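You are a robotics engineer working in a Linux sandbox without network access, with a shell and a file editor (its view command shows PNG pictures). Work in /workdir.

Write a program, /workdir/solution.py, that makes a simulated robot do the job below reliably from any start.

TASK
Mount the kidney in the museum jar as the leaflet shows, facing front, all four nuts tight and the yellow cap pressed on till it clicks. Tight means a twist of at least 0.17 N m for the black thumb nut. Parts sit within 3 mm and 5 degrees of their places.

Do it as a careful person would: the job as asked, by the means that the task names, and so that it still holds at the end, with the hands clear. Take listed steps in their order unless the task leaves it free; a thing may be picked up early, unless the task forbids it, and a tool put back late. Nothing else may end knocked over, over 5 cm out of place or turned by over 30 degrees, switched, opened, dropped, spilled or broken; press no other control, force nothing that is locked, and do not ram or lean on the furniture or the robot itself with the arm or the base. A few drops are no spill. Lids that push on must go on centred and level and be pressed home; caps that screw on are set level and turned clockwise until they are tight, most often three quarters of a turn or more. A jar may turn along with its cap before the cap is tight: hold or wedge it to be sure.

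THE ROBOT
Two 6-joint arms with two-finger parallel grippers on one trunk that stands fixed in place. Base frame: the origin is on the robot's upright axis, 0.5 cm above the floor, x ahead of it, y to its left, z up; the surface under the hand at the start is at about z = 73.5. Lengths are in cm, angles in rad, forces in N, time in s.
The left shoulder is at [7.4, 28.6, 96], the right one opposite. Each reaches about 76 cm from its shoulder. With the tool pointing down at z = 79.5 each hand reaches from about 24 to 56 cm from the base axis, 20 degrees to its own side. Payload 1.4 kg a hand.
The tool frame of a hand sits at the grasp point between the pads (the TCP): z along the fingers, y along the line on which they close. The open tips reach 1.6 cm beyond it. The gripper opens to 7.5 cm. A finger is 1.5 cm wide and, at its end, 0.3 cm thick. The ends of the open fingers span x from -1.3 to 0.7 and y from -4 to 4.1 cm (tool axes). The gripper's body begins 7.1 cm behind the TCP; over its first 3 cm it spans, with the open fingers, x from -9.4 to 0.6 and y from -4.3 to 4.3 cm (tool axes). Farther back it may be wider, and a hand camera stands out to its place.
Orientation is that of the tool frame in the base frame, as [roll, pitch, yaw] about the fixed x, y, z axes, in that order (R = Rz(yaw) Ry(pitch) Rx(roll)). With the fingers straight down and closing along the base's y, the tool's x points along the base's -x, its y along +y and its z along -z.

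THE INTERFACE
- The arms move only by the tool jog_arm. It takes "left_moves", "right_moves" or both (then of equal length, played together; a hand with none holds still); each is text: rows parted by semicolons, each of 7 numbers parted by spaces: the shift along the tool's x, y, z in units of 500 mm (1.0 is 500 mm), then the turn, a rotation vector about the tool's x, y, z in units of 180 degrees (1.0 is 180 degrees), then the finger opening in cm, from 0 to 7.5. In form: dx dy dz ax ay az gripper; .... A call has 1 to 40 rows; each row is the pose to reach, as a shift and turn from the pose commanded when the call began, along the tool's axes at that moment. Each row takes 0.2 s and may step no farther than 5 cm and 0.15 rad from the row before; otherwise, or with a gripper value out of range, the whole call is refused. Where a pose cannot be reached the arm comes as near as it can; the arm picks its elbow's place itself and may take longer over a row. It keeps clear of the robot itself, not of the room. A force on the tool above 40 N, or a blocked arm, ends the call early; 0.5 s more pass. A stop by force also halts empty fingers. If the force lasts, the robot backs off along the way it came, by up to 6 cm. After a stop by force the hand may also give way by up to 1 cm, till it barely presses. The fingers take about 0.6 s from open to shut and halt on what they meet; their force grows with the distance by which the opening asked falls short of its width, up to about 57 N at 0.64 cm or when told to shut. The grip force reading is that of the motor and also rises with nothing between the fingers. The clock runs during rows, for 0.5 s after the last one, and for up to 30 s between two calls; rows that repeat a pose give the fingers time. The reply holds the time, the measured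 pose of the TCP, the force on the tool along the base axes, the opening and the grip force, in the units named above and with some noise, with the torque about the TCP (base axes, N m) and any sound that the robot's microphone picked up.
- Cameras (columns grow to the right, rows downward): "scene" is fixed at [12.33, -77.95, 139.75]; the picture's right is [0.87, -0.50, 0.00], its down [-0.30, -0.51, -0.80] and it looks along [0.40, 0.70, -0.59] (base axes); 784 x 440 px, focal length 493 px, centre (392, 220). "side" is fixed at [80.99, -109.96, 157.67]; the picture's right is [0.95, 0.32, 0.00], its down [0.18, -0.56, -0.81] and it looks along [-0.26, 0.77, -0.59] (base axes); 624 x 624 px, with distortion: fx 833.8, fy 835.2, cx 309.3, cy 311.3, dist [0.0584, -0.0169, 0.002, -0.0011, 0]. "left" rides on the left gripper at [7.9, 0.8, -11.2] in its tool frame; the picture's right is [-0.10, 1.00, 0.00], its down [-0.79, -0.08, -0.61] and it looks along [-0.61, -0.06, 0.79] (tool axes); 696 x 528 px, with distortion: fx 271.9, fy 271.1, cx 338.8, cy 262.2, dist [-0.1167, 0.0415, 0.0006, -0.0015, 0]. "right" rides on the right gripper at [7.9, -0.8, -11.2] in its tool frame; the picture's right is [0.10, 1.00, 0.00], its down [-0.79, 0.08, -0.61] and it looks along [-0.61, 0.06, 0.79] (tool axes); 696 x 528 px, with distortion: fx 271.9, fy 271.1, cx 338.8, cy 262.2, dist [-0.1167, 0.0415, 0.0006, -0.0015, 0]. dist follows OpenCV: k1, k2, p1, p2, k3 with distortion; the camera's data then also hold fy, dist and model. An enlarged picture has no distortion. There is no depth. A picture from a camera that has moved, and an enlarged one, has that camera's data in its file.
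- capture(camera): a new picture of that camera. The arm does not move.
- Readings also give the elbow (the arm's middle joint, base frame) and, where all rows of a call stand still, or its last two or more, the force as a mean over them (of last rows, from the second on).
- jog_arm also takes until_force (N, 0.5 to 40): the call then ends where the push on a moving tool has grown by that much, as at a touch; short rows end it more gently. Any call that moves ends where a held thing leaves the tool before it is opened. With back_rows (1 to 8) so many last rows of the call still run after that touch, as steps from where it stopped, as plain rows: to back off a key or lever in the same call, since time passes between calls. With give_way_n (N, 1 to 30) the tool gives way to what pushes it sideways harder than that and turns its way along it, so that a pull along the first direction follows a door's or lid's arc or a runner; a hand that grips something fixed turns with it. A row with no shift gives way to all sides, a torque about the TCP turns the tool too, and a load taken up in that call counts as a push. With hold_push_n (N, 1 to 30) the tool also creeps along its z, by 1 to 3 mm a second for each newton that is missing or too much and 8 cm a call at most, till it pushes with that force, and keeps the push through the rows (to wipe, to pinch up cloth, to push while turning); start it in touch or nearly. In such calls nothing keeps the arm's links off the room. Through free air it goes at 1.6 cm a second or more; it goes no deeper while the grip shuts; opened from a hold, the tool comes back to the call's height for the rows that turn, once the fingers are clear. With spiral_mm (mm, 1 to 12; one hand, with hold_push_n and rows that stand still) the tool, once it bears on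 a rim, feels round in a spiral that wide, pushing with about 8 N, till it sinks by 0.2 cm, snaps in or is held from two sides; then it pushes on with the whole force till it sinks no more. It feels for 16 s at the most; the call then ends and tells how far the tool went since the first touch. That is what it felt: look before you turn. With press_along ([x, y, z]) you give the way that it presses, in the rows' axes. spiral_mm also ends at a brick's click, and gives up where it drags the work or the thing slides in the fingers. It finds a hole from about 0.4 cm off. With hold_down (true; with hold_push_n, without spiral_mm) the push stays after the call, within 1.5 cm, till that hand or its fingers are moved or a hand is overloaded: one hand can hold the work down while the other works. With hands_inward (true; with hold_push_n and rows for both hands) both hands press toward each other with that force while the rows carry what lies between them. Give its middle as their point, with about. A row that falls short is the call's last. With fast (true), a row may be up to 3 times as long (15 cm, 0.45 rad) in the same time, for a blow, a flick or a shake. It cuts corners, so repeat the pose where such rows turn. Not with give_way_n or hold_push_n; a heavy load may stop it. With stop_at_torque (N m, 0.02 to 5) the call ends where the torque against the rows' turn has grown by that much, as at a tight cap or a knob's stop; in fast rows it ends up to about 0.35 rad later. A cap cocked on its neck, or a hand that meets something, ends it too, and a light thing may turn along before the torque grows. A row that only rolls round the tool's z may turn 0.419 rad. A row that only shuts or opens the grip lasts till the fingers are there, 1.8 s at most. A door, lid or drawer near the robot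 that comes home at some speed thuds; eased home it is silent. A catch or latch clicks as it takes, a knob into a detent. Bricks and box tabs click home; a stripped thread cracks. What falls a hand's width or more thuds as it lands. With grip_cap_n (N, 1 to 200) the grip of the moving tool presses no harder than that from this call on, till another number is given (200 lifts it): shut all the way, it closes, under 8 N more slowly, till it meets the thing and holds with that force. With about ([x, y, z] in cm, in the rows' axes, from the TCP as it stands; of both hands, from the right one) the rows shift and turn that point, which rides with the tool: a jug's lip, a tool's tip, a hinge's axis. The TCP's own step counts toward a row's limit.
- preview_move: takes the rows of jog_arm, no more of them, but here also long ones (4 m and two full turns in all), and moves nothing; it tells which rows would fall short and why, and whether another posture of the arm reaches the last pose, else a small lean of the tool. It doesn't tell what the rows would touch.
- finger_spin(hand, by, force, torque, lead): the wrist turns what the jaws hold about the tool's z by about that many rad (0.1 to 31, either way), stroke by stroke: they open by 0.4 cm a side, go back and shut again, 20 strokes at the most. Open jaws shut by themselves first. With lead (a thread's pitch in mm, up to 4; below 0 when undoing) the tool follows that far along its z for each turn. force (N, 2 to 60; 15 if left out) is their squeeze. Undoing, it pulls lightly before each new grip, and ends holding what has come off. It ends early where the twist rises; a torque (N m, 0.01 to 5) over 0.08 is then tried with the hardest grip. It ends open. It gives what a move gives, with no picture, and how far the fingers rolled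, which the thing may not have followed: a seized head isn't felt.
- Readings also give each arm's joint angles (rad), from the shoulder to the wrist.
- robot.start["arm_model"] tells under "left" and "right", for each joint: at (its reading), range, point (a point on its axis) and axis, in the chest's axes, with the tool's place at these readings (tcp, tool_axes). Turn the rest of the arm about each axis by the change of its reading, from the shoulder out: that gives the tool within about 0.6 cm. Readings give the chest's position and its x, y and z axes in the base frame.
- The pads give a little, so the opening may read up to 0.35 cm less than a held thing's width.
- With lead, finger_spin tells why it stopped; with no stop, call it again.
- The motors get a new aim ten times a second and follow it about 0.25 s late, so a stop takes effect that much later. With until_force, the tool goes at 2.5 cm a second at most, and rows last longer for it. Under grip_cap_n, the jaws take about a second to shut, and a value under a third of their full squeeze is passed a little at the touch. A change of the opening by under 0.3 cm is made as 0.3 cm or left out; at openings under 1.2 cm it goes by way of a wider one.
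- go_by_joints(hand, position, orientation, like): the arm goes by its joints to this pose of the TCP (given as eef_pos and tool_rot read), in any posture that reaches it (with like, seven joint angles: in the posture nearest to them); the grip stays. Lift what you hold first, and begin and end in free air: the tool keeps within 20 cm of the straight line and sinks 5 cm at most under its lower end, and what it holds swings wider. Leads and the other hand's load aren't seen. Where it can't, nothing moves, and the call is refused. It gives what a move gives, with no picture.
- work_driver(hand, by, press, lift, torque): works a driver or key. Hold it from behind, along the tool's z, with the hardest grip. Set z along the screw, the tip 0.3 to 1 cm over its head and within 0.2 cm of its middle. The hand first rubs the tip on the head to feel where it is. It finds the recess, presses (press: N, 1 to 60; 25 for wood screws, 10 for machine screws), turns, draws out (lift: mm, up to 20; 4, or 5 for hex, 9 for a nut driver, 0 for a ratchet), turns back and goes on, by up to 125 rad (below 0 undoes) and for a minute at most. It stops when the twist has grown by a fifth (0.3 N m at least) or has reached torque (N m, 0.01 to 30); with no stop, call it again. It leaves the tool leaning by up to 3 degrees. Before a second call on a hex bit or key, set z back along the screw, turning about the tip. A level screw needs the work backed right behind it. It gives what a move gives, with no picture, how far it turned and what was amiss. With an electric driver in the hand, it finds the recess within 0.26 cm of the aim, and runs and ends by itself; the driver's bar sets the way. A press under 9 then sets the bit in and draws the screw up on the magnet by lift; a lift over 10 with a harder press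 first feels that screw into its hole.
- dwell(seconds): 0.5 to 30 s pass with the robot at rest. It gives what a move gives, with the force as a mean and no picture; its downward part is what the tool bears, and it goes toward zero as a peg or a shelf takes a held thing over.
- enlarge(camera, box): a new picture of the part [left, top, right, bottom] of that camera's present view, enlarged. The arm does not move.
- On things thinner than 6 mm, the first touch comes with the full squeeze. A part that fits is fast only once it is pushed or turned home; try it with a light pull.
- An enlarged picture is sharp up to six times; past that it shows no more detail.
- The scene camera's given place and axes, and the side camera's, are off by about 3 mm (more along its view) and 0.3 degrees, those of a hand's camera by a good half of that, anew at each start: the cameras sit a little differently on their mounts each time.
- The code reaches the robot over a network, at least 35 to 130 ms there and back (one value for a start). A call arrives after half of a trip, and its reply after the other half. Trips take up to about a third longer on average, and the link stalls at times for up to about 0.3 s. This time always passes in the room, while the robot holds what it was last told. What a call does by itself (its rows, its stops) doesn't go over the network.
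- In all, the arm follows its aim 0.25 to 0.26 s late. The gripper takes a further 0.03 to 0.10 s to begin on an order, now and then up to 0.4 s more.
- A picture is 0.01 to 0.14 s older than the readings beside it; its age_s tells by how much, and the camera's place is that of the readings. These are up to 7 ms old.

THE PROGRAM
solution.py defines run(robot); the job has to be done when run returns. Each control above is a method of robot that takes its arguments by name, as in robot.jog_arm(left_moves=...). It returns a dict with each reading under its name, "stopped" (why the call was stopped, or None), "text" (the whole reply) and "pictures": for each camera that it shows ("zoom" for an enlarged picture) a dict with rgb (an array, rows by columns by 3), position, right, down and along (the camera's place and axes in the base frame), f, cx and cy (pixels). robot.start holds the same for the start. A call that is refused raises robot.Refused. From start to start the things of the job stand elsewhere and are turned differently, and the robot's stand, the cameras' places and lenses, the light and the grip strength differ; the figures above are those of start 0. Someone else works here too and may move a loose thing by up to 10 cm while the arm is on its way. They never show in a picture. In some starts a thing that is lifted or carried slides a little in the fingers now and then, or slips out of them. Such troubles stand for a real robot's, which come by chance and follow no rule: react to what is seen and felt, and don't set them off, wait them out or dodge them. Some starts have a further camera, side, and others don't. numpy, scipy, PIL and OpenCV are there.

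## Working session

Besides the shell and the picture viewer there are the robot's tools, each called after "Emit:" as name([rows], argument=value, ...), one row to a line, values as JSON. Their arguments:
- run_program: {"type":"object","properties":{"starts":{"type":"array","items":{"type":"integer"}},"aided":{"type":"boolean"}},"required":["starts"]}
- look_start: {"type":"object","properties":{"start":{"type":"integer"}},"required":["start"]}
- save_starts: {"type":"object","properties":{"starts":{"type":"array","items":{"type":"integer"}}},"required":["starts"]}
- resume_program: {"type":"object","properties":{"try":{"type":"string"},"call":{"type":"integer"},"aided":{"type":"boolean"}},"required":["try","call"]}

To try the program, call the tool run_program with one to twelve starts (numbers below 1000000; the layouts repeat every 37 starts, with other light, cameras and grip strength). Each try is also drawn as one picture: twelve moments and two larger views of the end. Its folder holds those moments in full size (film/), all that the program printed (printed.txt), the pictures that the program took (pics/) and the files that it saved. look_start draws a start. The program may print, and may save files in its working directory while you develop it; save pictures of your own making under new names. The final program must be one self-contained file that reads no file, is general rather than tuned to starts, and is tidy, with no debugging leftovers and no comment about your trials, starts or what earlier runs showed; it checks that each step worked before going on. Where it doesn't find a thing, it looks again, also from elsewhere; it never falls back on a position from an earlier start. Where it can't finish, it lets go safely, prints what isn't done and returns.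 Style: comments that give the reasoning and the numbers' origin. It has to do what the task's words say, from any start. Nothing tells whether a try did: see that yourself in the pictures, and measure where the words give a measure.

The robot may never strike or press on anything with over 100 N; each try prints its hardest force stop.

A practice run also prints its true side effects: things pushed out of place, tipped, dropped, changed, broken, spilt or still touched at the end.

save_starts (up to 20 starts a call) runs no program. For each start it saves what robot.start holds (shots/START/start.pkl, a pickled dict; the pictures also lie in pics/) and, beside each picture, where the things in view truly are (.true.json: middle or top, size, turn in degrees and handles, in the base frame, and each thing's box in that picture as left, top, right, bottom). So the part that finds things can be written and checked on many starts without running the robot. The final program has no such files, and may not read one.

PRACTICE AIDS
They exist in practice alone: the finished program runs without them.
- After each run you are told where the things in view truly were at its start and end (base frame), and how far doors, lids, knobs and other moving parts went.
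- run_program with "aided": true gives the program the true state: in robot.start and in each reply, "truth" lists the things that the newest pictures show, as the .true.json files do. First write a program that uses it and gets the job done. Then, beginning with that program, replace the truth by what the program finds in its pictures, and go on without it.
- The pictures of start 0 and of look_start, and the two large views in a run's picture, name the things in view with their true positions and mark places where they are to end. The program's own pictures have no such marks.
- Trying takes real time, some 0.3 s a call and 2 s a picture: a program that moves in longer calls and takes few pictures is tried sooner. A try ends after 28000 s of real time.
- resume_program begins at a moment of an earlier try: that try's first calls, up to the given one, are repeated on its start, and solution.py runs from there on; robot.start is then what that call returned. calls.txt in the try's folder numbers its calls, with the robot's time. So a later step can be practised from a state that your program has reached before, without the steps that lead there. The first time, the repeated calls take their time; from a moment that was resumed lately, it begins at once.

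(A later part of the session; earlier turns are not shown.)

View /workdir/v/a.jpg

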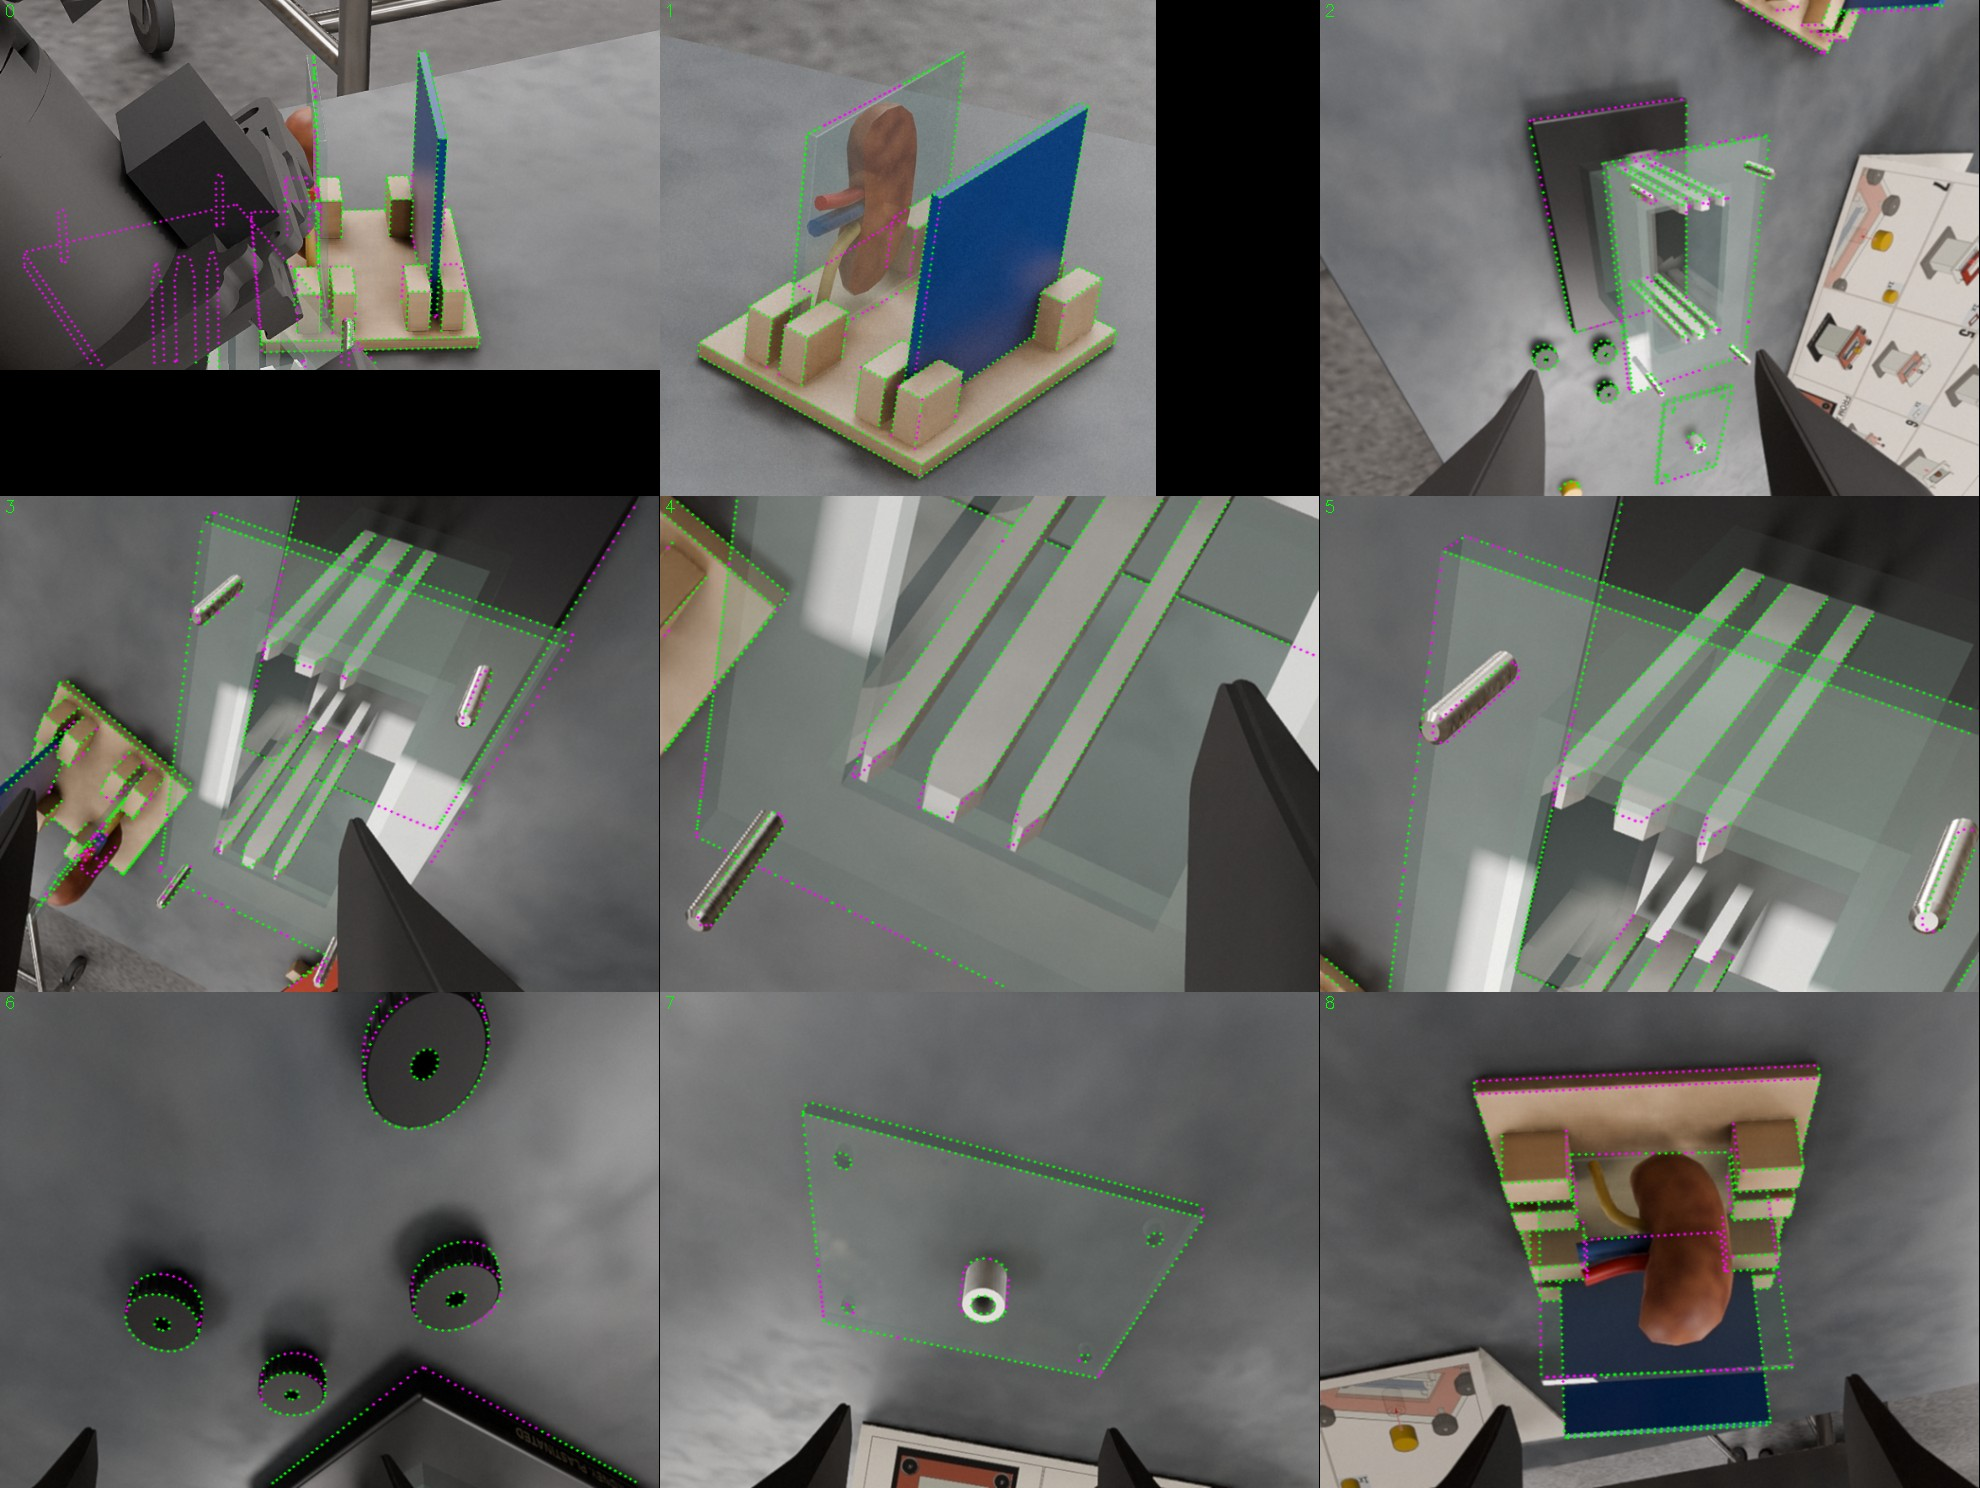

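```bash
cd /workdir && ls -la . src v runs | head -120 && cat src/kin0.py
```

```text
.:
total 40
drwxr-xr-x  8 agent agent 4096 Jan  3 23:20 .
drwxr-xr-x 22 root  root  4096 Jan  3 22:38 ..
drwxr-xr-x  2 agent agent 4096 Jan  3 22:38 pics
drwxr-xr-x  6 agent agent 4096 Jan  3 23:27 runs
drwxr-xr-x 39 agent agent 4096 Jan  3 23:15 shots
-rw-r--r--  1 agent agent 7326 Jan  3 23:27 solution.py
drwxr-xr-x  2 agent agent 4096 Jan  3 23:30 src
drwxr-xr-x  3 agent agent 4096 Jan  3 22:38 start0
drwxr-xr-x  2 agent agent 4096 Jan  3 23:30 v

runs:
total 24
drwxr-xr-x 6 agent agent 4096 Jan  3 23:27 .
drwxr-xr-x 8 agent agent 4096 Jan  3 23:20 ..
drwxr-xr-x 4 agent agent 4096 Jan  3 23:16 003_start0
drwxr-xr-x 4 agent agent 4096 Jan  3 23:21 004_start0
drwxr-xr-x 4 agent agent 4096 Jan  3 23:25 005_start0
drwxr-xr-x 4 agent agent 4096 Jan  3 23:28 006_start0

src:
total 52
drwxr-xr-x 2 agent agent  4096 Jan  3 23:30 .
drwxr-xr-x 8 agent agent  4096 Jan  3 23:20 ..
-rw-r--r-- 1 agent agent  1218 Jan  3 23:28 dev.py
-rw-r--r-- 1 agent agent  1650 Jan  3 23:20 e1.py
-rw-r--r-- 1 agent agent  2138 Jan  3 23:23 e2.py
-rw-r--r-- 1 agent agent  2363 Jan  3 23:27 e3.py
-rw-r--r-- 1 agent agent  1564 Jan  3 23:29 geo1.py
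-rw-r--r-- 1 agent agent  3068 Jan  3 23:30 geo2.py
-rw-r--r-- 1 agent agent  4963 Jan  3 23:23 kin0.py
-rw-r--r-- 1 agent agent 10514 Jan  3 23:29 vis0.py

v:
total 9688
drwxr-xr-x 2 agent agent    4096 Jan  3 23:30 .
drwxr-xr-x 8 agent agent    4096 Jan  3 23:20 ..
-rw-r--r-- 1 agent agent    7642 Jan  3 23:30 Ts.pkl
-rw-r--r-- 1 agent agent  440934 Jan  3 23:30 a.jpg
-rw-r--r-- 1 agent agent 2083661 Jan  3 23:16 a.png
-rw-r--r-- 1 agent agent  620719 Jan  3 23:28 b.jpg
-rw-r--r-- 1 agent agent 2493380 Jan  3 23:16 b.png
-rw-r--r-- 1 agent agent 2179605 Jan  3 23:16 c.png
-rw-r--r-- 1 agent agent 1195428 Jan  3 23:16 d.png
-rw-r--r-- 1 agent agent    9008 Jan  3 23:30 geo.pkl
-rw-r--r-- 1 agent agent  866088 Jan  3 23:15 m.jpg
import time, pickle
import numpy as np
import cv2
from scipy.spatial.transform import Rotation as Rot

def rotv(v): return Rot.from_rotvec(np.asarray(v,float)).as_matrix()
def logr(R): return Rot.from_matrix(R).as_rotvec()
def Rz(a): return rotv([0,0,a])
def Ry(a): return rotv([0,a,0])
def Rx(a): return rotv([a,0,0])
def pose(R=np.eye(3),p=(0,0,0)):
    T=np.eye(4); T[:3,:3]=R; T[:3,3]=p; return T
def inv(T): return pose(T[:3,:3].T,-T[:3,:3].T@T[:3,3])
DOWN=np.diag([-1.,1,-1])
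J=[0,1,3,4,5,6]
class Kin:
    def __init__(s,start,h):
        m=start['arm_model'][h]
        s.at=np.array(m['at'])[J]; s.rng=np.array(m['range'])[J]
        c=np.array([0,0,96.])
        s.pt=np.array(m['point'])[J]+c; s.ax=np.array(m['axis'])[J]; s.ax/=np.linalg.norm(s.ax,axis=1)[:,None]
        U,_,V=np.linalg.svd(np.array(m['tool_axes']).T)
        s.T0=pose(U@V,np.array(m['tcp'])+c)
    def fk(s,q,full=False):
        T=np.eye(4); P=[];A=[]
        for i in range(6):
            P.append(T[:3,:3]@s.pt[i]+T[:3,3]); A.append(T[:3,:3]@s.ax[i])
            R=rotv(s.ax[i]*(q[i]-s.at[i])); T=T@pose(R,s.pt[i]-R@s.pt[i])
        T=T@s.T0
        return (T,np.array(P),np.array(A)) if full else T
    def jac(s,q):
        T,P,A=s.fk(q,True)
        return T,np.vstack([np.cross(A,T[:3,3]-P).T,A.T])
class Bot:
    def __init__(s,robot):
        s.r=robot; s.last=robot.start
        s.cmd={h:s.read(h) for h in('left','right')}
        s.g={h:s.last[h+'_width'] for h in('left','right')}
        s.log=[]
    def read(s,h): return pose(Rot.from_euler('xyz',s.last[h+'_tool_rot']).as_matrix(),s.last[h+'_eef_pos'])
    def rows(s,h,Ts,g,step=3.0,astep=0.12,hold=0):
        out=[];C=s.cmd[h];A=C
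        for B in Ts:
            w=logr(A[:3,:3].T@B[:3,:3]); d=B[:3,3]-A[:3,3]
            n=max(1,int(np.ceil(max(np.linalg.norm(d)/step,np.linalg.norm(w)/astep))))
            for k in range(1,n+1): out.append(pose(A[:3,:3]@rotv(w*k/n),A[:3,3]+d*k/n))
            A=B
        return out+[out[-1]]*hold
    def text(s,h,rows,g):
        C=inv(s.cmd[h]); o=[]
        for T in rows:
            D=C@T; o.append(' '.join('%.6f'%x for x in [*(D[:3,3]/50),*(logr(D[:3,:3])/np.pi),min(7.5,max(0,g))]))
        return '; '.join(o)
    def move(s,h,Ts,g=None,step=3.0,astep=0.12,hold=0,**kw):
        if isinstance(Ts,np.ndarray): Ts=[Ts]
        if g is not None: s.g[h]=g
        rows=s.rows(h,Ts,s.g[h],step,astep,hold)
        for i in range(0,len(rows),40):
            c=rows[i:i+40]
            s.last=s.r.jog_arm(**{h+'_moves':s.text(h,c,s.g[h])},**kw)
            s.cmd[h]=c[-1]
            if s.last['stopped']:
                print('STOP',s.last['stopped']); s.cmd[h]=s.read(h); break
        return s.last
    def show(s,h,tag=''):
        M=s.read(h);C=s.cmd[h]
        print(tag,'cmd',C[:3,3].round(2),'err',(M[:3,3]-C[:3,3]).round(2),np.degrees(logr(M[:3,:3]@C[:3,:3].T)).round(2),'F',s.last[h+'_force'],s.last[h+'_ft_torque'],'q',s.last[h+'_joint angles'],'w',s.last[h+'_width'],s.last[h+'_grasp_force'])
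def tool(p,az=0,tilt=0,roll=0):
    return pose(Rz(np.radians(az))@Ry(-np.radians(tilt))@DOWN@Rz(np.radians(roll)),p)
R0=np.array([[0,0,1.],[0,1,0],[-1,0,0]])
BASE={'left':np.array([6.,30,96]),'right':np.array([6.,-30,96])}
LO=np.array([-2.5,-1.535,0.035-np.pi/2,-1.535,-1.535,-2.059]);HI=np.array([2.5,2.059,3.054-np.pi/2,1.535,1.535,2.059])
def fk(h,a):
    R=Rz(a[0]); p=BASE[h]+R@[2,0,0]
    R=R@Ry(a[1]); p=p+R@[0,0,26.4]
    R=R@Ry(a[2]); p=p+R@[24.5,0,6]
    R=R@Ry(a[3]); p=p+R@[7.4,0,0]
    R=R@Rz(a[4])@Rx(a[5]); p=p+R@[16.63,0,-4.4]
    return pose(R@R0,p)
def ik(h,T):
    R=T[:3,:3]@R0.T; W=T[:3,3]-R@[16.63,0,-4.4]-BASE[h]
    a1=np.arctan2(W[1],W[0]); R=Rz(-a1)@R
    z=R[:,0]; a5=np.arcsin(z[1]); P=np.arctan2(-z[2],z[0])
    Q=Rz(-a5)@Ry(-P)@R; a6=np.arctan2(Q[2,1],Q[1,1])
    r=np.hypot(W[0],W[1])-2-7.4*np.cos(P); u=W[2]+7.4*np.sin(P)
    L1,L2=26.4,np.hypot(24.5,6); c=(r*r+u*u-L1*L1-L2*L2)/(2*L1*L2)
    if abs(c)>1: return None
    e=np.arccos(c); a2=np.arctan2(r,u)-np.arctan2(L2*np.sin(e),L1+L2*c); a3=e-np.arctan2(24.5,6)
    return np.array([a1,a2,a3,P-a2-a3,a5,a6])
def ok(a,m=0.03): return a is not None and (a>LO+m).all() and (a<HI-m).all()
def jmove(b,h,T,g=None,**kw):
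    a=ik(h,b.cmd[h]); c=ik(h,T) if np.shape(T)==(4,4) else np.array(T)
    assert ok(c),(c,T)
    n=int(np.ceil(max(np.abs(c-a).max()/0.08,1)))
    return b.move(h,[fk(h,a+(c-a)*k/n) for k in range(1,n+1)],g,step=4.5,astep=0.14,**kw)
def camT(c):
    U,_,V=np.linalg.svd(np.array([c['right'],c['down'],c['along']]).T); return pose(U@V,c['position'])
def lookpose(h,TC,eye,at,rolls=range(-120,121,10)):
    z=np.array(at,float)-eye; z/=np.linalg.norm(z); x=np.cross([0,0,1],z); x/=np.linalg.norm(x); R=np.array([x,np.cross(z,x),z]).T
    best=None
    for r in rolls:
        T=pose(R@Rz(np.radians(r))@Rx(-0.35),eye)@inv(TC); a=ik(h,T)
        if ok(a,0.1):
            c=abs(r)
            if best is None or c<best[0]: best=(c,T)
```

```bash
cd /workdir && cat src/vis0.py && cat src/dev.py
```

```text
from scipy.spatial import ConvexHull
def unit(v):
    v=np.asarray(v,float); return v/np.maximum(np.linalg.norm(v,axis=-1,keepdims=True),1e-12)
def apply(T,X): return np.asarray(X,float)@T[:3,:3].T+T[:3,3]
def nudge(T,d): return T@pose(rotv(d[3:]),d[:3])
def gap(A,B):
    D=inv(A)@B; return np.r_[D[:3,3],logr(D[:3,:3])]
LOOKS={'dark':([-1/3,-1/3,-1/3],3.),'bright':([1/3,1/3,1/3],3.),'red':([1,-.5,-.5],5.),'blue':([-.8,-.2,1],3.),'yellow':([.5,.5,-1],5.),'wood':([1,0,-.7],3.),'steel':([0,0,0],5.),'glass':([0,0,0],1.5)}
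def corners(x,y,z): return np.array([[a,b,c] for a in x for b in y for c in z],float)
def lathe(x,y,profile,n=32):
    a=np.arange(n)*2*np.pi/n
    return np.vstack([np.c_[x+r*np.cos(a),y+r*np.sin(a),np.full(n,z)] for r,z in profile])
class Shape:
    def __init__(s): s.seg=[]; s.solids=[]
    def edge(s,a,b,n1,n2,look,weight=1.,crease=1.,tag=0):
        if np.dot(n1,n2)>0.6: crease=0
        s.seg.append(np.r_[a,b,n1,n2,LOOKS[look][0],LOOKS[look][1],weight,crease,tag])
    def convex(s,pts,look,weight=1.,crease=0.,solid=True,floor=None,tag=0):
        H=ConvexHull(pts); eq=H.equations
        if solid: s.solids.append(eq[np.unique(eq.round(5),axis=0,return_index=True)[1]])
        if look is None: return s
        out=[]
        for i,nb in enumerate(H.neighbors):
            for k,j in enumerate(nb):
                if j>i and eq[i,:3]@eq[j,:3]<0.99999:
                    a,b=sorted(np.delete(H.simplices[i],k))
                    if floor is None or max(pts[a,2],pts[b,2])>floor+1e-3: out.append((a,b,i,j))
        for a,b,i,j in sorted(out): s.edge(pts[a],pts[b],eq[i,:3],eq[j,:3],look,weight,crease,tag)
        return s
    def opening(s,pts,look,weight=1.,crease=1.,up=1,tag=0):
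        c=pts.mean(0)
        for a,b in zip(pts,np.roll(pts,-1,0)):
            n=unit(np.cross(b-a,[0,0,1])); n*=np.sign(n@(c-a)); s.edge(a,b,[0,0,up],n,look,weight,crease,tag)
        return s
class Frame:
    def __init__(s,T,parent=None,shape=None,name=''): s.T=T; s.parent=parent; s.shape=shape; s.name=name
    def world(s): return s.T if s.parent is None else s.parent.world()@s.T
    def chain(s): return [s]+(s.parent.chain() if s.parent else [])
class View:
    def __init__(s,p,frame):
        s.rgb=p['rgb']; s.img=cv2.GaussianBlur(p['rgb'].astype(np.float32),(0,0),0.9); s.f=p['f']; s.c=np.array([p['cx'],p['cy']])-0.5; s.frame=frame; s.size=np.array(s.rgb.shape[1::-1])
    def project(s,X):
        C=apply(inv(s.frame.world()),X); return C[...,:2]/np.maximum(C[...,2:],1e-3)*s.f+s.c
def hidden(eye,X,bodies):
    out=np.zeros(len(X),bool)
    for b in bodies:
        W=inv(b.world()); e=apply(W,eye); P=apply(W,X)
        for eq in b.shape.solids:
            a=eq[:,:3]@e+eq[:,3]+0.01; d=P@eq[:,:3].T+eq[:,3]+0.01-a
            d=np.where(np.abs(d)<1e-9,1e-9,d); t=-a/d
            out|=np.where(d<0,t,0).max(1).clip(0)<np.where(d>0,t,1).min(1).clip(None,1)
    return out
def outline(view,body,blockers,spacing=5.):
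    S=np.array(body.shape.seg); W=body.world(); C=view.frame.world(); eye=apply(inv(W),C[:3,3])
    v=unit(eye-S[:,:3]); f1=(v*S[:,6:9]).sum(1); f2=(v*S[:,9:12]).sum(1)
    sil=f1*f2<0; keep=sil|((f1>0)&(f2>0)&(S[:,17]>0))
    L=np.linalg.norm(view.project(apply(W,S[:,:3]))-view.project(apply(W,S[:,3:6])),axis=1).clip(0,1500)*keep
    cum=np.cumsum(L); at=np.arange(spacing/2,cum[-1],spacing); i=np.searchsorted(cum,at); t=1-(cum[i]-at)/L[i]
    P=S[i,:3]+(S[i,3:6]-S[i,:3])*t[:,None]; X=apply(W,P); uv=view.project(X)
    N=unit(np.cross(S[i,3:6]-S[i,:3],P-eye)); N*=np.sign((N*(S[i,6:9]+S[i,9:12])).sum(1))[:,None]; N=N@W[:3,:3].T
    ok=(uv>4).all(1)&(uv<view.size-5).all(1)
    px=np.linalg.norm(X-C[:3,3],axis=1)[:,None]/view.f
    ok[ok]=~hidden(C[:3,3],X[ok],blockers)
    m=ok&sil[i]; ok[m]=~hidden(C[:3,3],(X+N*px*2.5+unit(C[:3,3]-X)*px*10)[m],blockers)
    i=i[ok]
    return dict(view=view,body=body,i=i,t=t[ok],P=P[ok],uv=uv[ok],n=unit((N[ok]@C[:3,:3])[:,:2]),tint=S[i,12:15]*sil[i,None],tau=S[i,15],w=S[i,16]*np.where(sil[i],1,S[i,17]),tag=S[i,18])
def search(o,reach,K=6):
    s=np.arange(-reach-2,reach+3,dtype=np.float32); n=o['n']; tg=n[:,::-1]*[1,-1]
    prof=0
    for k in(-2,0,2):
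        m=((o['uv']+k*tg)[:,None]+n[:,None]*s[None,:,None]).astype(np.float32)
        prof=prof+cv2.remap(o['view'].img,m[...,0],m[...,1],cv2.INTER_LINEAR,borderMode=cv2.BORDER_REPLICATE)/3
    d=(prof[:,:-2]-prof[:,2:])/2
    e=np.where(o['tint'].any(1)[:,None],np.einsum('nsc,nc->ns',d,o['tint']),np.linalg.norm(d,axis=2)/1.73)
    a,b,c=e[:,:-2],e[:,1:-1],e[:,2:]
    pk=np.where((b>a)&(b>=c)&(b>0),b,0); pos=s[2:-2]+(0.5*(a-c)/np.minimum(a-2*b+c,-1e-6)).clip(-.5,.5)
    top=np.argsort(-pk,axis=1)[:,:K]; pk=np.take_along_axis(pk,top,1)
    o['at']=np.take_along_axis(pos,top,1); o['s']=pk**2/(pk**2+o['tau'][:,None]**2+0.1*pk[:,:1]**2)
def linear(o,free):
    v=o['view']; C=v.frame.world(); X=apply(o['body'].world(),o['P']); Xc=apply(inv(C),X); n=o['n']; z=Xc[:,2:]
    r=((Xc[:,:2]/z*v.f+v.c-o['uv'])*n).sum(1)
    g=(np.c_[n,-(n*Xc[:,:2]/z).sum(1)]*v.f/z)@C[:3,:3].T
    J=np.zeros((len(r),6*len(free))); bc=o['body'].chain(); vc=v.frame.chain()
    for k,F in enumerate(free):
        sg=(F in bc)-(F in vc)
        if sg:
            W=F.world(); J[:,6*k:6*k+3]=sg*g@W[:3,:3]; J[:,6*k+3:6*k+6]=sg*np.cross(X-W[:3,3],g)@W[:3,:3]
    o['g']=g
    return r,J
def assign(at,s,r,sig):
    p=s*np.exp(-0.5*((at-r[:,None])/sig)**2); tot=p.sum(1)
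    return (p*at).sum(1)/(tot+1e-12)-r, p.max(1)/(p.max(1)+0.25)
def fit(views,bodies,priors,blockers=(),rounds=(1,0,0),seed=0):
    free=list(priors); mean=[F.T.copy() for F in free]; sd=np.concatenate([np.repeat(priors[F],3) if len(priors[F])==2 else priors[F] for F in free]).clip(1e-6)
    rng=np.random.default_rng(seed)
    for wide in rounds:
        obs=[o for v in views for b in bodies for o in [outline(v,b,list(bodies)+list(blockers))] if len(o['P'])]
        J=np.vstack([linear(o,free)[1] for o in obs])*sd
        spread=np.percentile(np.linalg.norm(J,axis=1),90)
        reach=int(np.clip(2.5*spread*wide,8,70))
        for o in obs: search(o,reach)
        at,s,w=(np.concatenate([o[k] for o in obs]) for k in('at','s','w'))
        x0=np.concatenate([gap(M,F.T) for M,F in zip(mean,free)])/sd
        x=np.zeros(len(sd)); sig=2.5
        if wide:
            pick=rng.permutation(len(w))[:400]; grid=np.arange(-reach-1,reach+2); A=np.eye(len(sd))*wide; sig=max(reach/8,1.5)
            for it in range(10):
                E=(s[pick,:,None]*np.exp(-0.5*((at[pick,:,None]-grid)/sig)**2)).max(1)*w[pick,None]; E[:,[0,-1]]=0
                Z=x+rng.standard_normal((1500,len(sd)))@A.T
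                sc=E[np.arange(len(pick)),np.rint(Z@J[pick].T+reach+1).astype(int).clip(0,len(grid)-1)].sum(1)-0.3*((Z+x0)**2).sum(1)
                el=Z[np.argsort(-sc)[:60]]; x=el[:20].mean(0); A=np.linalg.cholesky(np.cov(el.T)+0.1*A@A.T); sig=max(sig*0.75,1.5)
        for it in range(12):
            e,q=assign(at,s,J@x,sig); k=q*w/(sig*sig*4)
            H=J.T@(J*k[:,None])+np.eye(len(sd)); x=x+np.linalg.solve(H,J.T@(k*e)-(x+x0)); sig=max(sig*0.8,0.9)
        for i,F in enumerate(free): F.T=nudge(F.T,(x*sd)[6*i:6*i+6])
    for o in obs: o['r']=linear(o,[])[0]; o['e'],o['q']=assign(o['at'],o['s'],o['r'],1.0)
    return obs
def draw(view,obs,sc=1):
    im=cv2.resize(view.rgb,None,fx=sc,fy=sc,interpolation=cv2.INTER_CUBIC)
    for o in obs:
        if o['view'] is view:
            uv=(view.project(apply(o['body'].world(),o['P']))+0.5)*sc-0.5
            for p,q in zip(uv,o.get('q',np.zeros(len(uv)))): cv2.circle(im,(int(p[0]*16),int(p[1]*16)),14,(0,255,0) if q>0.5 else (255,0,255),-1,cv2.LINE_AA,4)
    return im
G=dict(bx=9.,by=6.5,bz=1.2,bb=0.12,fx=8.2,fy=5.3,fz=13.8,fz0=13.1,sx=6.8,sy=3.9,sr=0.29,sz=16.7,ri=4.7,ro=5.2,rz0=1.8,rz=13.8,rc=0.5,rcw=0.22,
       r0=-0.45,r1=0.05,r2=0.7,r3=1.7,r4=2.35,r5=2.85,gx=8.2,gy=5.3,gt=0.4,wx=5.1,wy=2.8,hx=6.8,hy=3.9,hr=0.36,
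       lx=8.2,ly=5.3,lt=0.7,lhx=6.8,lhy=3.9,lhr=0.36,nr=1.0,ni=0.55,nz=2.8,ur=1.2,uh=1.4,uz=0.3,ui=0.25,cr=1.35,ch=1.6,cb=0.1,
       px=5.1,pt=0.25,ph=11.2,mt=0.25,ox=7.,oy=6.,oz=0.8,kx0=3.6,kx1=6.2,kz=3.4,k0=-4.3,k1=-3.,k2=-2.3,k3=-1.,k4=1.8,k5=3.1,k6=3.8,k7=5.1)
def shapes(G):
    g=type('g',(),G); S={}
    s=S['jar']=Shape(); b=g.bb
    s.convex(np.vstack([corners([-g.bx,g.bx],[b-g.by,g.by-b],[b,g.bz-b]),corners([b-g.bx,g.bx-b],[-g.by,g.by],[b,g.bz-b]),corners([b-g.bx,g.bx-b],[b-g.by,g.by-b],[0,g.bz])]),'dark')
    for sx in(-1,1):
        for y0,y1 in((g.r0,g.r1),(g.r2,g.r3),(g.r4,g.r5)):
            s.convex(np.vstack([corners([sx*g.ri,sx*g.ro],[y0,y1],[g.rz0,g.rz-g.rc]),corners([sx*g.ri,sx*g.ro],[y0+g.rcw,y1-g.rcw],[g.rz])]),'bright',tag=1)
        for sy in(-1,1): s.convex(lathe(sx*g.sx,sy*g.sy,[(g.sr,g.fz),(g.sr,g.sz-0.15),(g.sr-0.13,g.sz)],24),'steel',tag=2)
    s.convex(corners([-g.fx,g.fx],[-g.fy,g.fy],[g.fz0,g.fz]),'glass',0.5,0.5,solid=False,tag=3)
    s=S['gasket']=Shape(); s.convex(corners([-g.gx,g.gx],[-g.gy,g.gy],[0,g.gt]),'red',crease=0.3,solid=False)
    s.opening(corners([-g.wx,g.wx],[-g.wy,g.wy],[g.gt])[[0,1,3,2]],'red',crease=0.3)
    s=S['lid']=Shape(); s.convex(corners([-g.lx,g.lx],[-g.ly,g.ly],[0,g.lt]),'glass',crease=0.5,solid=False)
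    s.convex(lathe(0,0,[(g.nr,g.lt),(g.nr,g.nz)]),'bright'); s.opening(lathe(0,0,[(g.ni,g.nz)]),'steel')
    for sx in(-1,1):
        for sy in(-1,1):
            S['gasket'].opening(lathe(sx*g.hx,sy*g.hy,[(g.hr,g.gt)]),'red'); s.opening(lathe(sx*g.lhx,sy*g.lhy,[(g.lhr,g.lt)]),'glass')
    s=S['nut']=Shape(); s.convex(lathe(0,0,[(g.ur,g.uz),(g.ur,g.uh)]),'dark',crease=0.5); s.opening(lathe(0,0,[(g.ui,g.uh)]),'bright')
    s=S['cap']=Shape(); s.convex(lathe(0,0,[(g.cr,0),(g.cr,g.ch-g.cb),(g.cr-g.cb,g.ch)]),'yellow')
    s=S['plate']=Shape(); s.convex(corners([-g.px,g.px],[-g.pt,g.pt],[0,g.ph]),'blue',crease=0.3)
    s=S['mount']=Shape(); s.convex(corners([-g.px,g.px],[-g.mt,g.mt],[0,g.ph]),'glass',crease=0.3,solid=False)
    s=S['holder']=Shape(); s.convex(corners([-g.ox,g.ox],[-g.oy,g.oy],[0,g.oz]),'wood',crease=0.5)
    for sx in(-1,1):
        for y in((g.k0,g.k1),(g.k2,g.k3),(g.k4,g.k5),(g.k6,g.k7)): s.convex(corners([sx*g.kx0,sx*g.kx1],y,[g.oz,g.kz]),'steel',0.5,1,floor=g.oz)
    return S
def fingers(w):
    s=Shape()
    for sg in(-1,1):
        s.convex(np.vstack([corners([-.6,.4],[sg*(w/2-.1),sg*(w/2+.4)],[1.8]),corners([-1.6,1.1],[sg*(w/2-.1),sg*(w/2+.9)],[-.5]),corners([-9,1.2],[sg*(w/2-.1),sg*(w/2+2.6)],[-6.5])]),None)
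    s.convex(corners([-9.4,1.2],[-w/2-2.6,w/2+2.6],[-6.3,-12]),None)
    return s
import sys,json,glob; sys.path.insert(0,'/workdir/src')
from kin0 import *
np.set_printoptions(precision=2,suppress=True,linewidth=220)
def load(f):
    p=json.load(open(f+'.json')); p={k:(np.array(v) if isinstance(v,list) else v) for k,v in p.items()}; p['rgb']=cv2.imread(f+'.png')[:,:,::-1].copy(); return p
def ray(p,uv,T=None):
    T=camT(p) if T is None else T
    d=T[:3,:3]@[(uv[0]-p['cx'])/p['f'],(uv[1]-p['cy'])/p['f'],1]; return T[:3,3],d/np.linalg.norm(d)
def tri(rays):
    A=sum(np.eye(3)-np.outer(d,d) for o,d in rays); b=sum((np.eye(3)-np.outer(d,d))@o for o,d in rays); return np.linalg.solve(A,b)
def flat(x,y,z,yaw): return pose(Rz(np.radians(yaw)),[x,y,z])
def montage(ims,f,cols=3,w=696,bgr=False):
    h=int(w*524/696); o=[]
    for i,im in enumerate(ims):
        s=min(w/im.shape[1],h/im.shape[0]); im=cv2.resize(im if bgr else im[:,:,::-1],None,fx=s,fy=s,interpolation=cv2.INTER_AREA)[:h,:w]
        c=np.zeros((h,w,3),np.uint8); c[:im.shape[0],:im.shape[1]]=im; cv2.putText(c,str(i),(4,16),0,0.55,(0,255,0),1); o.append(c)
    while len(o)%cols: o.append(o[0]*0)
    cv2.imwrite('/workdir/v/'+f,np.vstack([np.hstack(o[i:i+cols]) for i in range(0,len(o),cols)]),[cv2.IMWRITE_JPEG_QUALITY,90])
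```

```bash
cd /workdir && cat src/geo1.py && cat src/geo2.py && cat src/e3.py
```

```text
from dev import *
exec(open('/workdir/src/vis0.py').read())
S=shapes(G)
H=flat(70.1,10.7,73.5,-118)
B=[Frame(flat(50.3,-6.7,73.5,-96),None,S['jar'],'jar'),Frame(flat(43.6,21,74.9,-111),None,S['gasket'],'gasket'),Frame(flat(54.9,-39.5,73.5,77),None,S['lid'],'lid'),Frame(flat(35.7,-38.6,73.5,0),None,S['cap'],'cap'),
   Frame(H,None,S['holder'],'holder'),Frame(flat(73.2,9,74.3,-118),None,S['plate'],'plate'),Frame(H@pose(Rx(0.035),[0,-2.6,0.8]),None,S['mount'],'mount')]+[Frame(flat(x,y,73.5,0),None,S['nut'],'nut') for x,y in((39.3,-16.7),(35.1,-21.5),(45.5,-19),(44.5,-24.4))]
P=pickle.load(open('runs/005_start0/data.pkl','rb'))[1][:27]+pickle.load(open('runs/006_start0/data.pkl','rb'))[:20]
if __name__=='__main__':
  ims=[];Ts=[]
  for i,p in enumerate(P):
    t=time.time()
    F=Frame(camT(p)); v=View(p,F); hand=p['cam'] in('left','right')
    bl=[Frame(inv(camT(p))@p['read'][p['cam']],F,fingers(7.5))] if hand else []
    best=None
    for seed in range(3):
        F.T=camT(p) if not(i and np.abs(p['position']-P[i-1]['position']).max()<0.1) else Ts[-1]
        obs=fit([v],B,{F:(0.5,0.03) if hand else (0.3,0.005)},bl,(1,0.4,0,0),seed)
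        q=np.concatenate([o['q'] for o in obs]).mean()
        if best is None or q>best[0]: best=(q,F.T,obs)
    q,F.T,obs=best; Ts.append(F.T)
    print(i,p['cam'],'%.2f'%q,F.T[:3,3]-p['position'],np.degrees(logr(F.T[:3,:3]@camT(p)[:3,:3].T)),'%.1f'%(time.time()-t))
    ims.append(draw(v,obs))
  pickle.dump(Ts,open('v/Ts.pkl','wb'))
  montage([ims[i] for i in(0,7,10,15,22,27,29,36,38,39,42,44)],'a.jpg',3,620)
from geo1 import *
Ts=pickle.load(open('v/Ts.pkl','rb'))
P[23]['x']=1; Ts[23]=pose(rotv(np.radians([-2,-.7,3.7])))@camT(P[23]); Ts[23][:3,3]=P[23]['position']+[0.2,-.6,-.3]
V=[];cams=[];BL=[]
for i,p in enumerate(P):
    if i and np.abs(p['position']-P[i-1]['position']).max()<0.1: F=cams[-1]
    else: F=Frame(Ts[i]); cams.append(F)
    v=View(p,F); V.append(v); BL.append([Frame(inv(camT(p))@p['read'][p['cam']],F,fingers(7.5))] if p['cam'] in('left','right') else [])
fit([V[23]],B,{V[23].frame:(0.3,0.015)},BL[23],(1,.4,0,0))
use=[i for i in range(len(P)) if i!=41]
names=[k for k in G if k not in('gx','gy')]
free=cams+B
rng=np.random.default_rng(0)
def match(S0,S1):
    A=np.array(S0.seg)[:,:6];Bm=np.array(S1.seg)[:,:6]
    from scipy.spatial import cKDTree
    d,j=cKDTree(Bm).query(A); D=Bm[j]-A; D[d>0.01]=0; return D
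for rd,(reach,sig) in enumerate([(14,5),(12,4),(10,3),(8,2),(6,1.5),(6,1.2),(5,1),(5,1),(5,1)]):
    S=shapes(G)
    for b in B: b.shape=S[b.name]
    if rd%3==0:
      D={n:[] for n in S}
      for k in names:
        S2=shapes({**G,k:G[k]+1e-3})
        for n in S: D[n].append(match(S[n],S2[n])/1e-3)
      D={n:np.array(d) for n,d in D.items()}
    Js=[];obs=[]
    for i in use:
        for b in B:
            o=outline(V[i],b,B+BL[i],7)
            if not len(o['P']): continue
            search(o,reach); r,J=linear(o,free); d=D[b.name][:,o['i']]; dP=d[...,:3]*(1-o['t'][:,None])+d[...,3:]*o['t'][:,None]
            hand=P[i]['cam'] in('left','right')
            Js.append(np.c_[J,np.einsum('knc,nc->nk',dP,o['g']@b.world()[:3,:3]),o['n'],((o['uv']-V[i].c)*o['n']).sum(1)*(P[i]['cam']=='left'),((o['uv']-V[i].c)*o['n']).sum(1)*(P[i]['cam']=='right'),((o['uv']-V[i].c)*o['n'])[:,1]*hand].astype(np.float32)); obs.append(o)
    J=np.vstack(Js); del Js; at,s,w=(np.concatenate([o[k] for o in obs]) for k in('at','s','w'))
    sd=np.concatenate([[1,1,1,.05,.05,.05]]*len(cams)+[{'jar':[1e-5]*6,'gasket':[.3,.3,.1,1e-5,1e-5,.02],'plate':[.3,.3,.1,.05,1e-5,.02],'mount':[.3,.3,.1,.05,1e-5,.02]}.get(b.name,[.3,.3,1e-5,1e-5,1e-5,.02]) for b in B]+[[0.1]*len(names),[.3,.3,.003,.003,.003]])
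    J=J*sd; x=np.zeros(len(sd))
    for it in range(10):
        e,q=assign(at,s,J@x,sig); k=q*w/(sig*sig*4); x+=np.linalg.solve(J.T@(J*k[:,None])+np.eye(len(sd)),J.T@(k*e)-x)
    x*=sd
    for i,F in enumerate(free): F.T=nudge(F.T,x[6*i:6*i+6])
    for k,d in zip(names,x[6*len(free):]): G[k]+=d
    G['bb']=max(G['bb'],0.02);G['cb']=max(G['cb'],0.02); G['rcw']=min(G['rcw'],(G['r1']-G['r0'])/2-.01,(G['r5']-G['r4'])/2-.01)
    print(rd,q.mean(),np.sqrt((q*e*e).sum()/q.sum()),x[-5:]*[1,1,1000,1000,1000])
print({k:round(float(v),3) for k,v in G.items()})
for b in B: print(b.name,b.T[:3,3],np.degrees(Rot.from_matrix(b.T[:3,:3]).as_euler('xyz')), gap(B[4].T,b.T) if b.name in('plate','mount') else '')
for o in obs: o['r']=linear(o,[])[0]; o['e'],o['q']=assign(o['at'],o['s'],o['r'],1.0)
pickle.dump((G,[v.frame.T for v in V],[b.T for b in B]),open('v/geo.pkl','wb'))
montage([draw(V[i],obs) for i in(1,7,15,27,28,29,38,39,44)],'a.jpg',3,660)
def run(robot):
    b=Bot(robot); TC={h:inv(b.read(h))@camT(robot.start['pictures'][h]) for h in('left','right')}
    pics=[]
    def shot(cam,box=None,tag=''):
        r=robot.enlarge(camera=cam,box=box) if box else robot.capture(camera=cam)
        p=r['pictures']['zoom' if box else cam]; p['cam']=cam; p['tag']=tag; p['read']={h:b.read(h) for h in TC}; p['cmd']=dict(b.cmd); p['w']=dict(b.g); pics.append(p)
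        if box: print(box,p['f'],p['cx'],p['cy'],p['rgb'].shape, [k for k in r if k!='truth'][:6])
    def zoom(h,X,rad,tag=''):
        c=(inv(b.read(h)@TC[h])@np.r_[X,1])[:3]; u=338.8+271.9*c[0]/c[2]; v=262.2+271.1*c[1]/c[2]; r=271.9*rad/c[2]
        shot(h,[int(x) for x in (max(0,u-r*1.3),max(0,v-r),min(696,u+r*1.3),min(528,v+r))],tag)
    jmove(b,'left',tool([30,42,105],25,35)); jmove(b,'right',tool([30,-42,105],-25,35))
    h='right'
    for T in (tool([50,-12,97],25,30,-60),tool([50,-9,95],25,30,-70),tool([52,-10,94],25,30,0)):
        jmove(b,h,T,hold=1); zoom(h,[50.3,-6.7,86],9,'top'); zoom(h,[52,-1.7,86.5],4,'top'); zoom(h,[51,-11.7,86.5],4,'top')
    shot(h,[0,0,696,528],'full')
    jmove(b,h,tool([42,-22,92],15,20)); zoom(h,[41,-20,74],9,'nuts')
    jmove(b,h,tool([42,-22,82],15,25)); zoom(h,[41,-20,74],7,'nuts')
    jmove(b,h,tool([50,-39,88],-10,25)); zoom(h,[54.9,-39.5,74],11,'lid')
    jmove(b,h,tool([55,-39.5,80],-10,25)); shot(h,[0,0,696,528],'lid')
    jmove(b,h,tool([35.7,-38.6,80],-10,15)); zoom(h,[35.7,-38.6,74],4,'cap')
    jmove(b,h,tool([30,-42,105],-25,35))
    h='left'
    jmove(b,h,tool([43,21,90],-10,15)); zoom(h,[43.6,21,75],11,'gasket')
    jmove(b,h,tool([43,21,90],-10,15,70)); zoom(h,[43.6,21,75],11,'gasket')
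    jmove(b,h,tool([58,17,92],-20,35)); zoom(h,[68,12,79],10,'holder')
    jmove(b,h,tool([56,18,85],-25,55)); zoom(h,[68,12,79],9,'holder')
    jmove(b,h,tool([64,20,92],-20,45,60)); zoom(h,[68,12,79],10,'holder')
    jmove(b,h,tool([35,12,105],-20,45))
    # fingers, seen by the other hand
    jmove(b,'right',tool([33,-12,98],70,60))
    for g,r in((7.5,0),(7.5,45),(7.5,90),(3,20),(0,-30),(0,-90)):
        jmove(b,h,tool([35,8,95],-20,25,r),g=g,hold=2); zoom('right',(b.read(h)@[-2,0,-5,1])[:3],13,'hand'); zoom('right',b.read(h)[:3,3],5.5,'tips')
        if r in(0,20,-30): shot(h,[0,0,696,528],'own'); shot(h,[220,170,440,336],'owntips')
    pickle.dump(pics,open('data.pkl','wb'))
```

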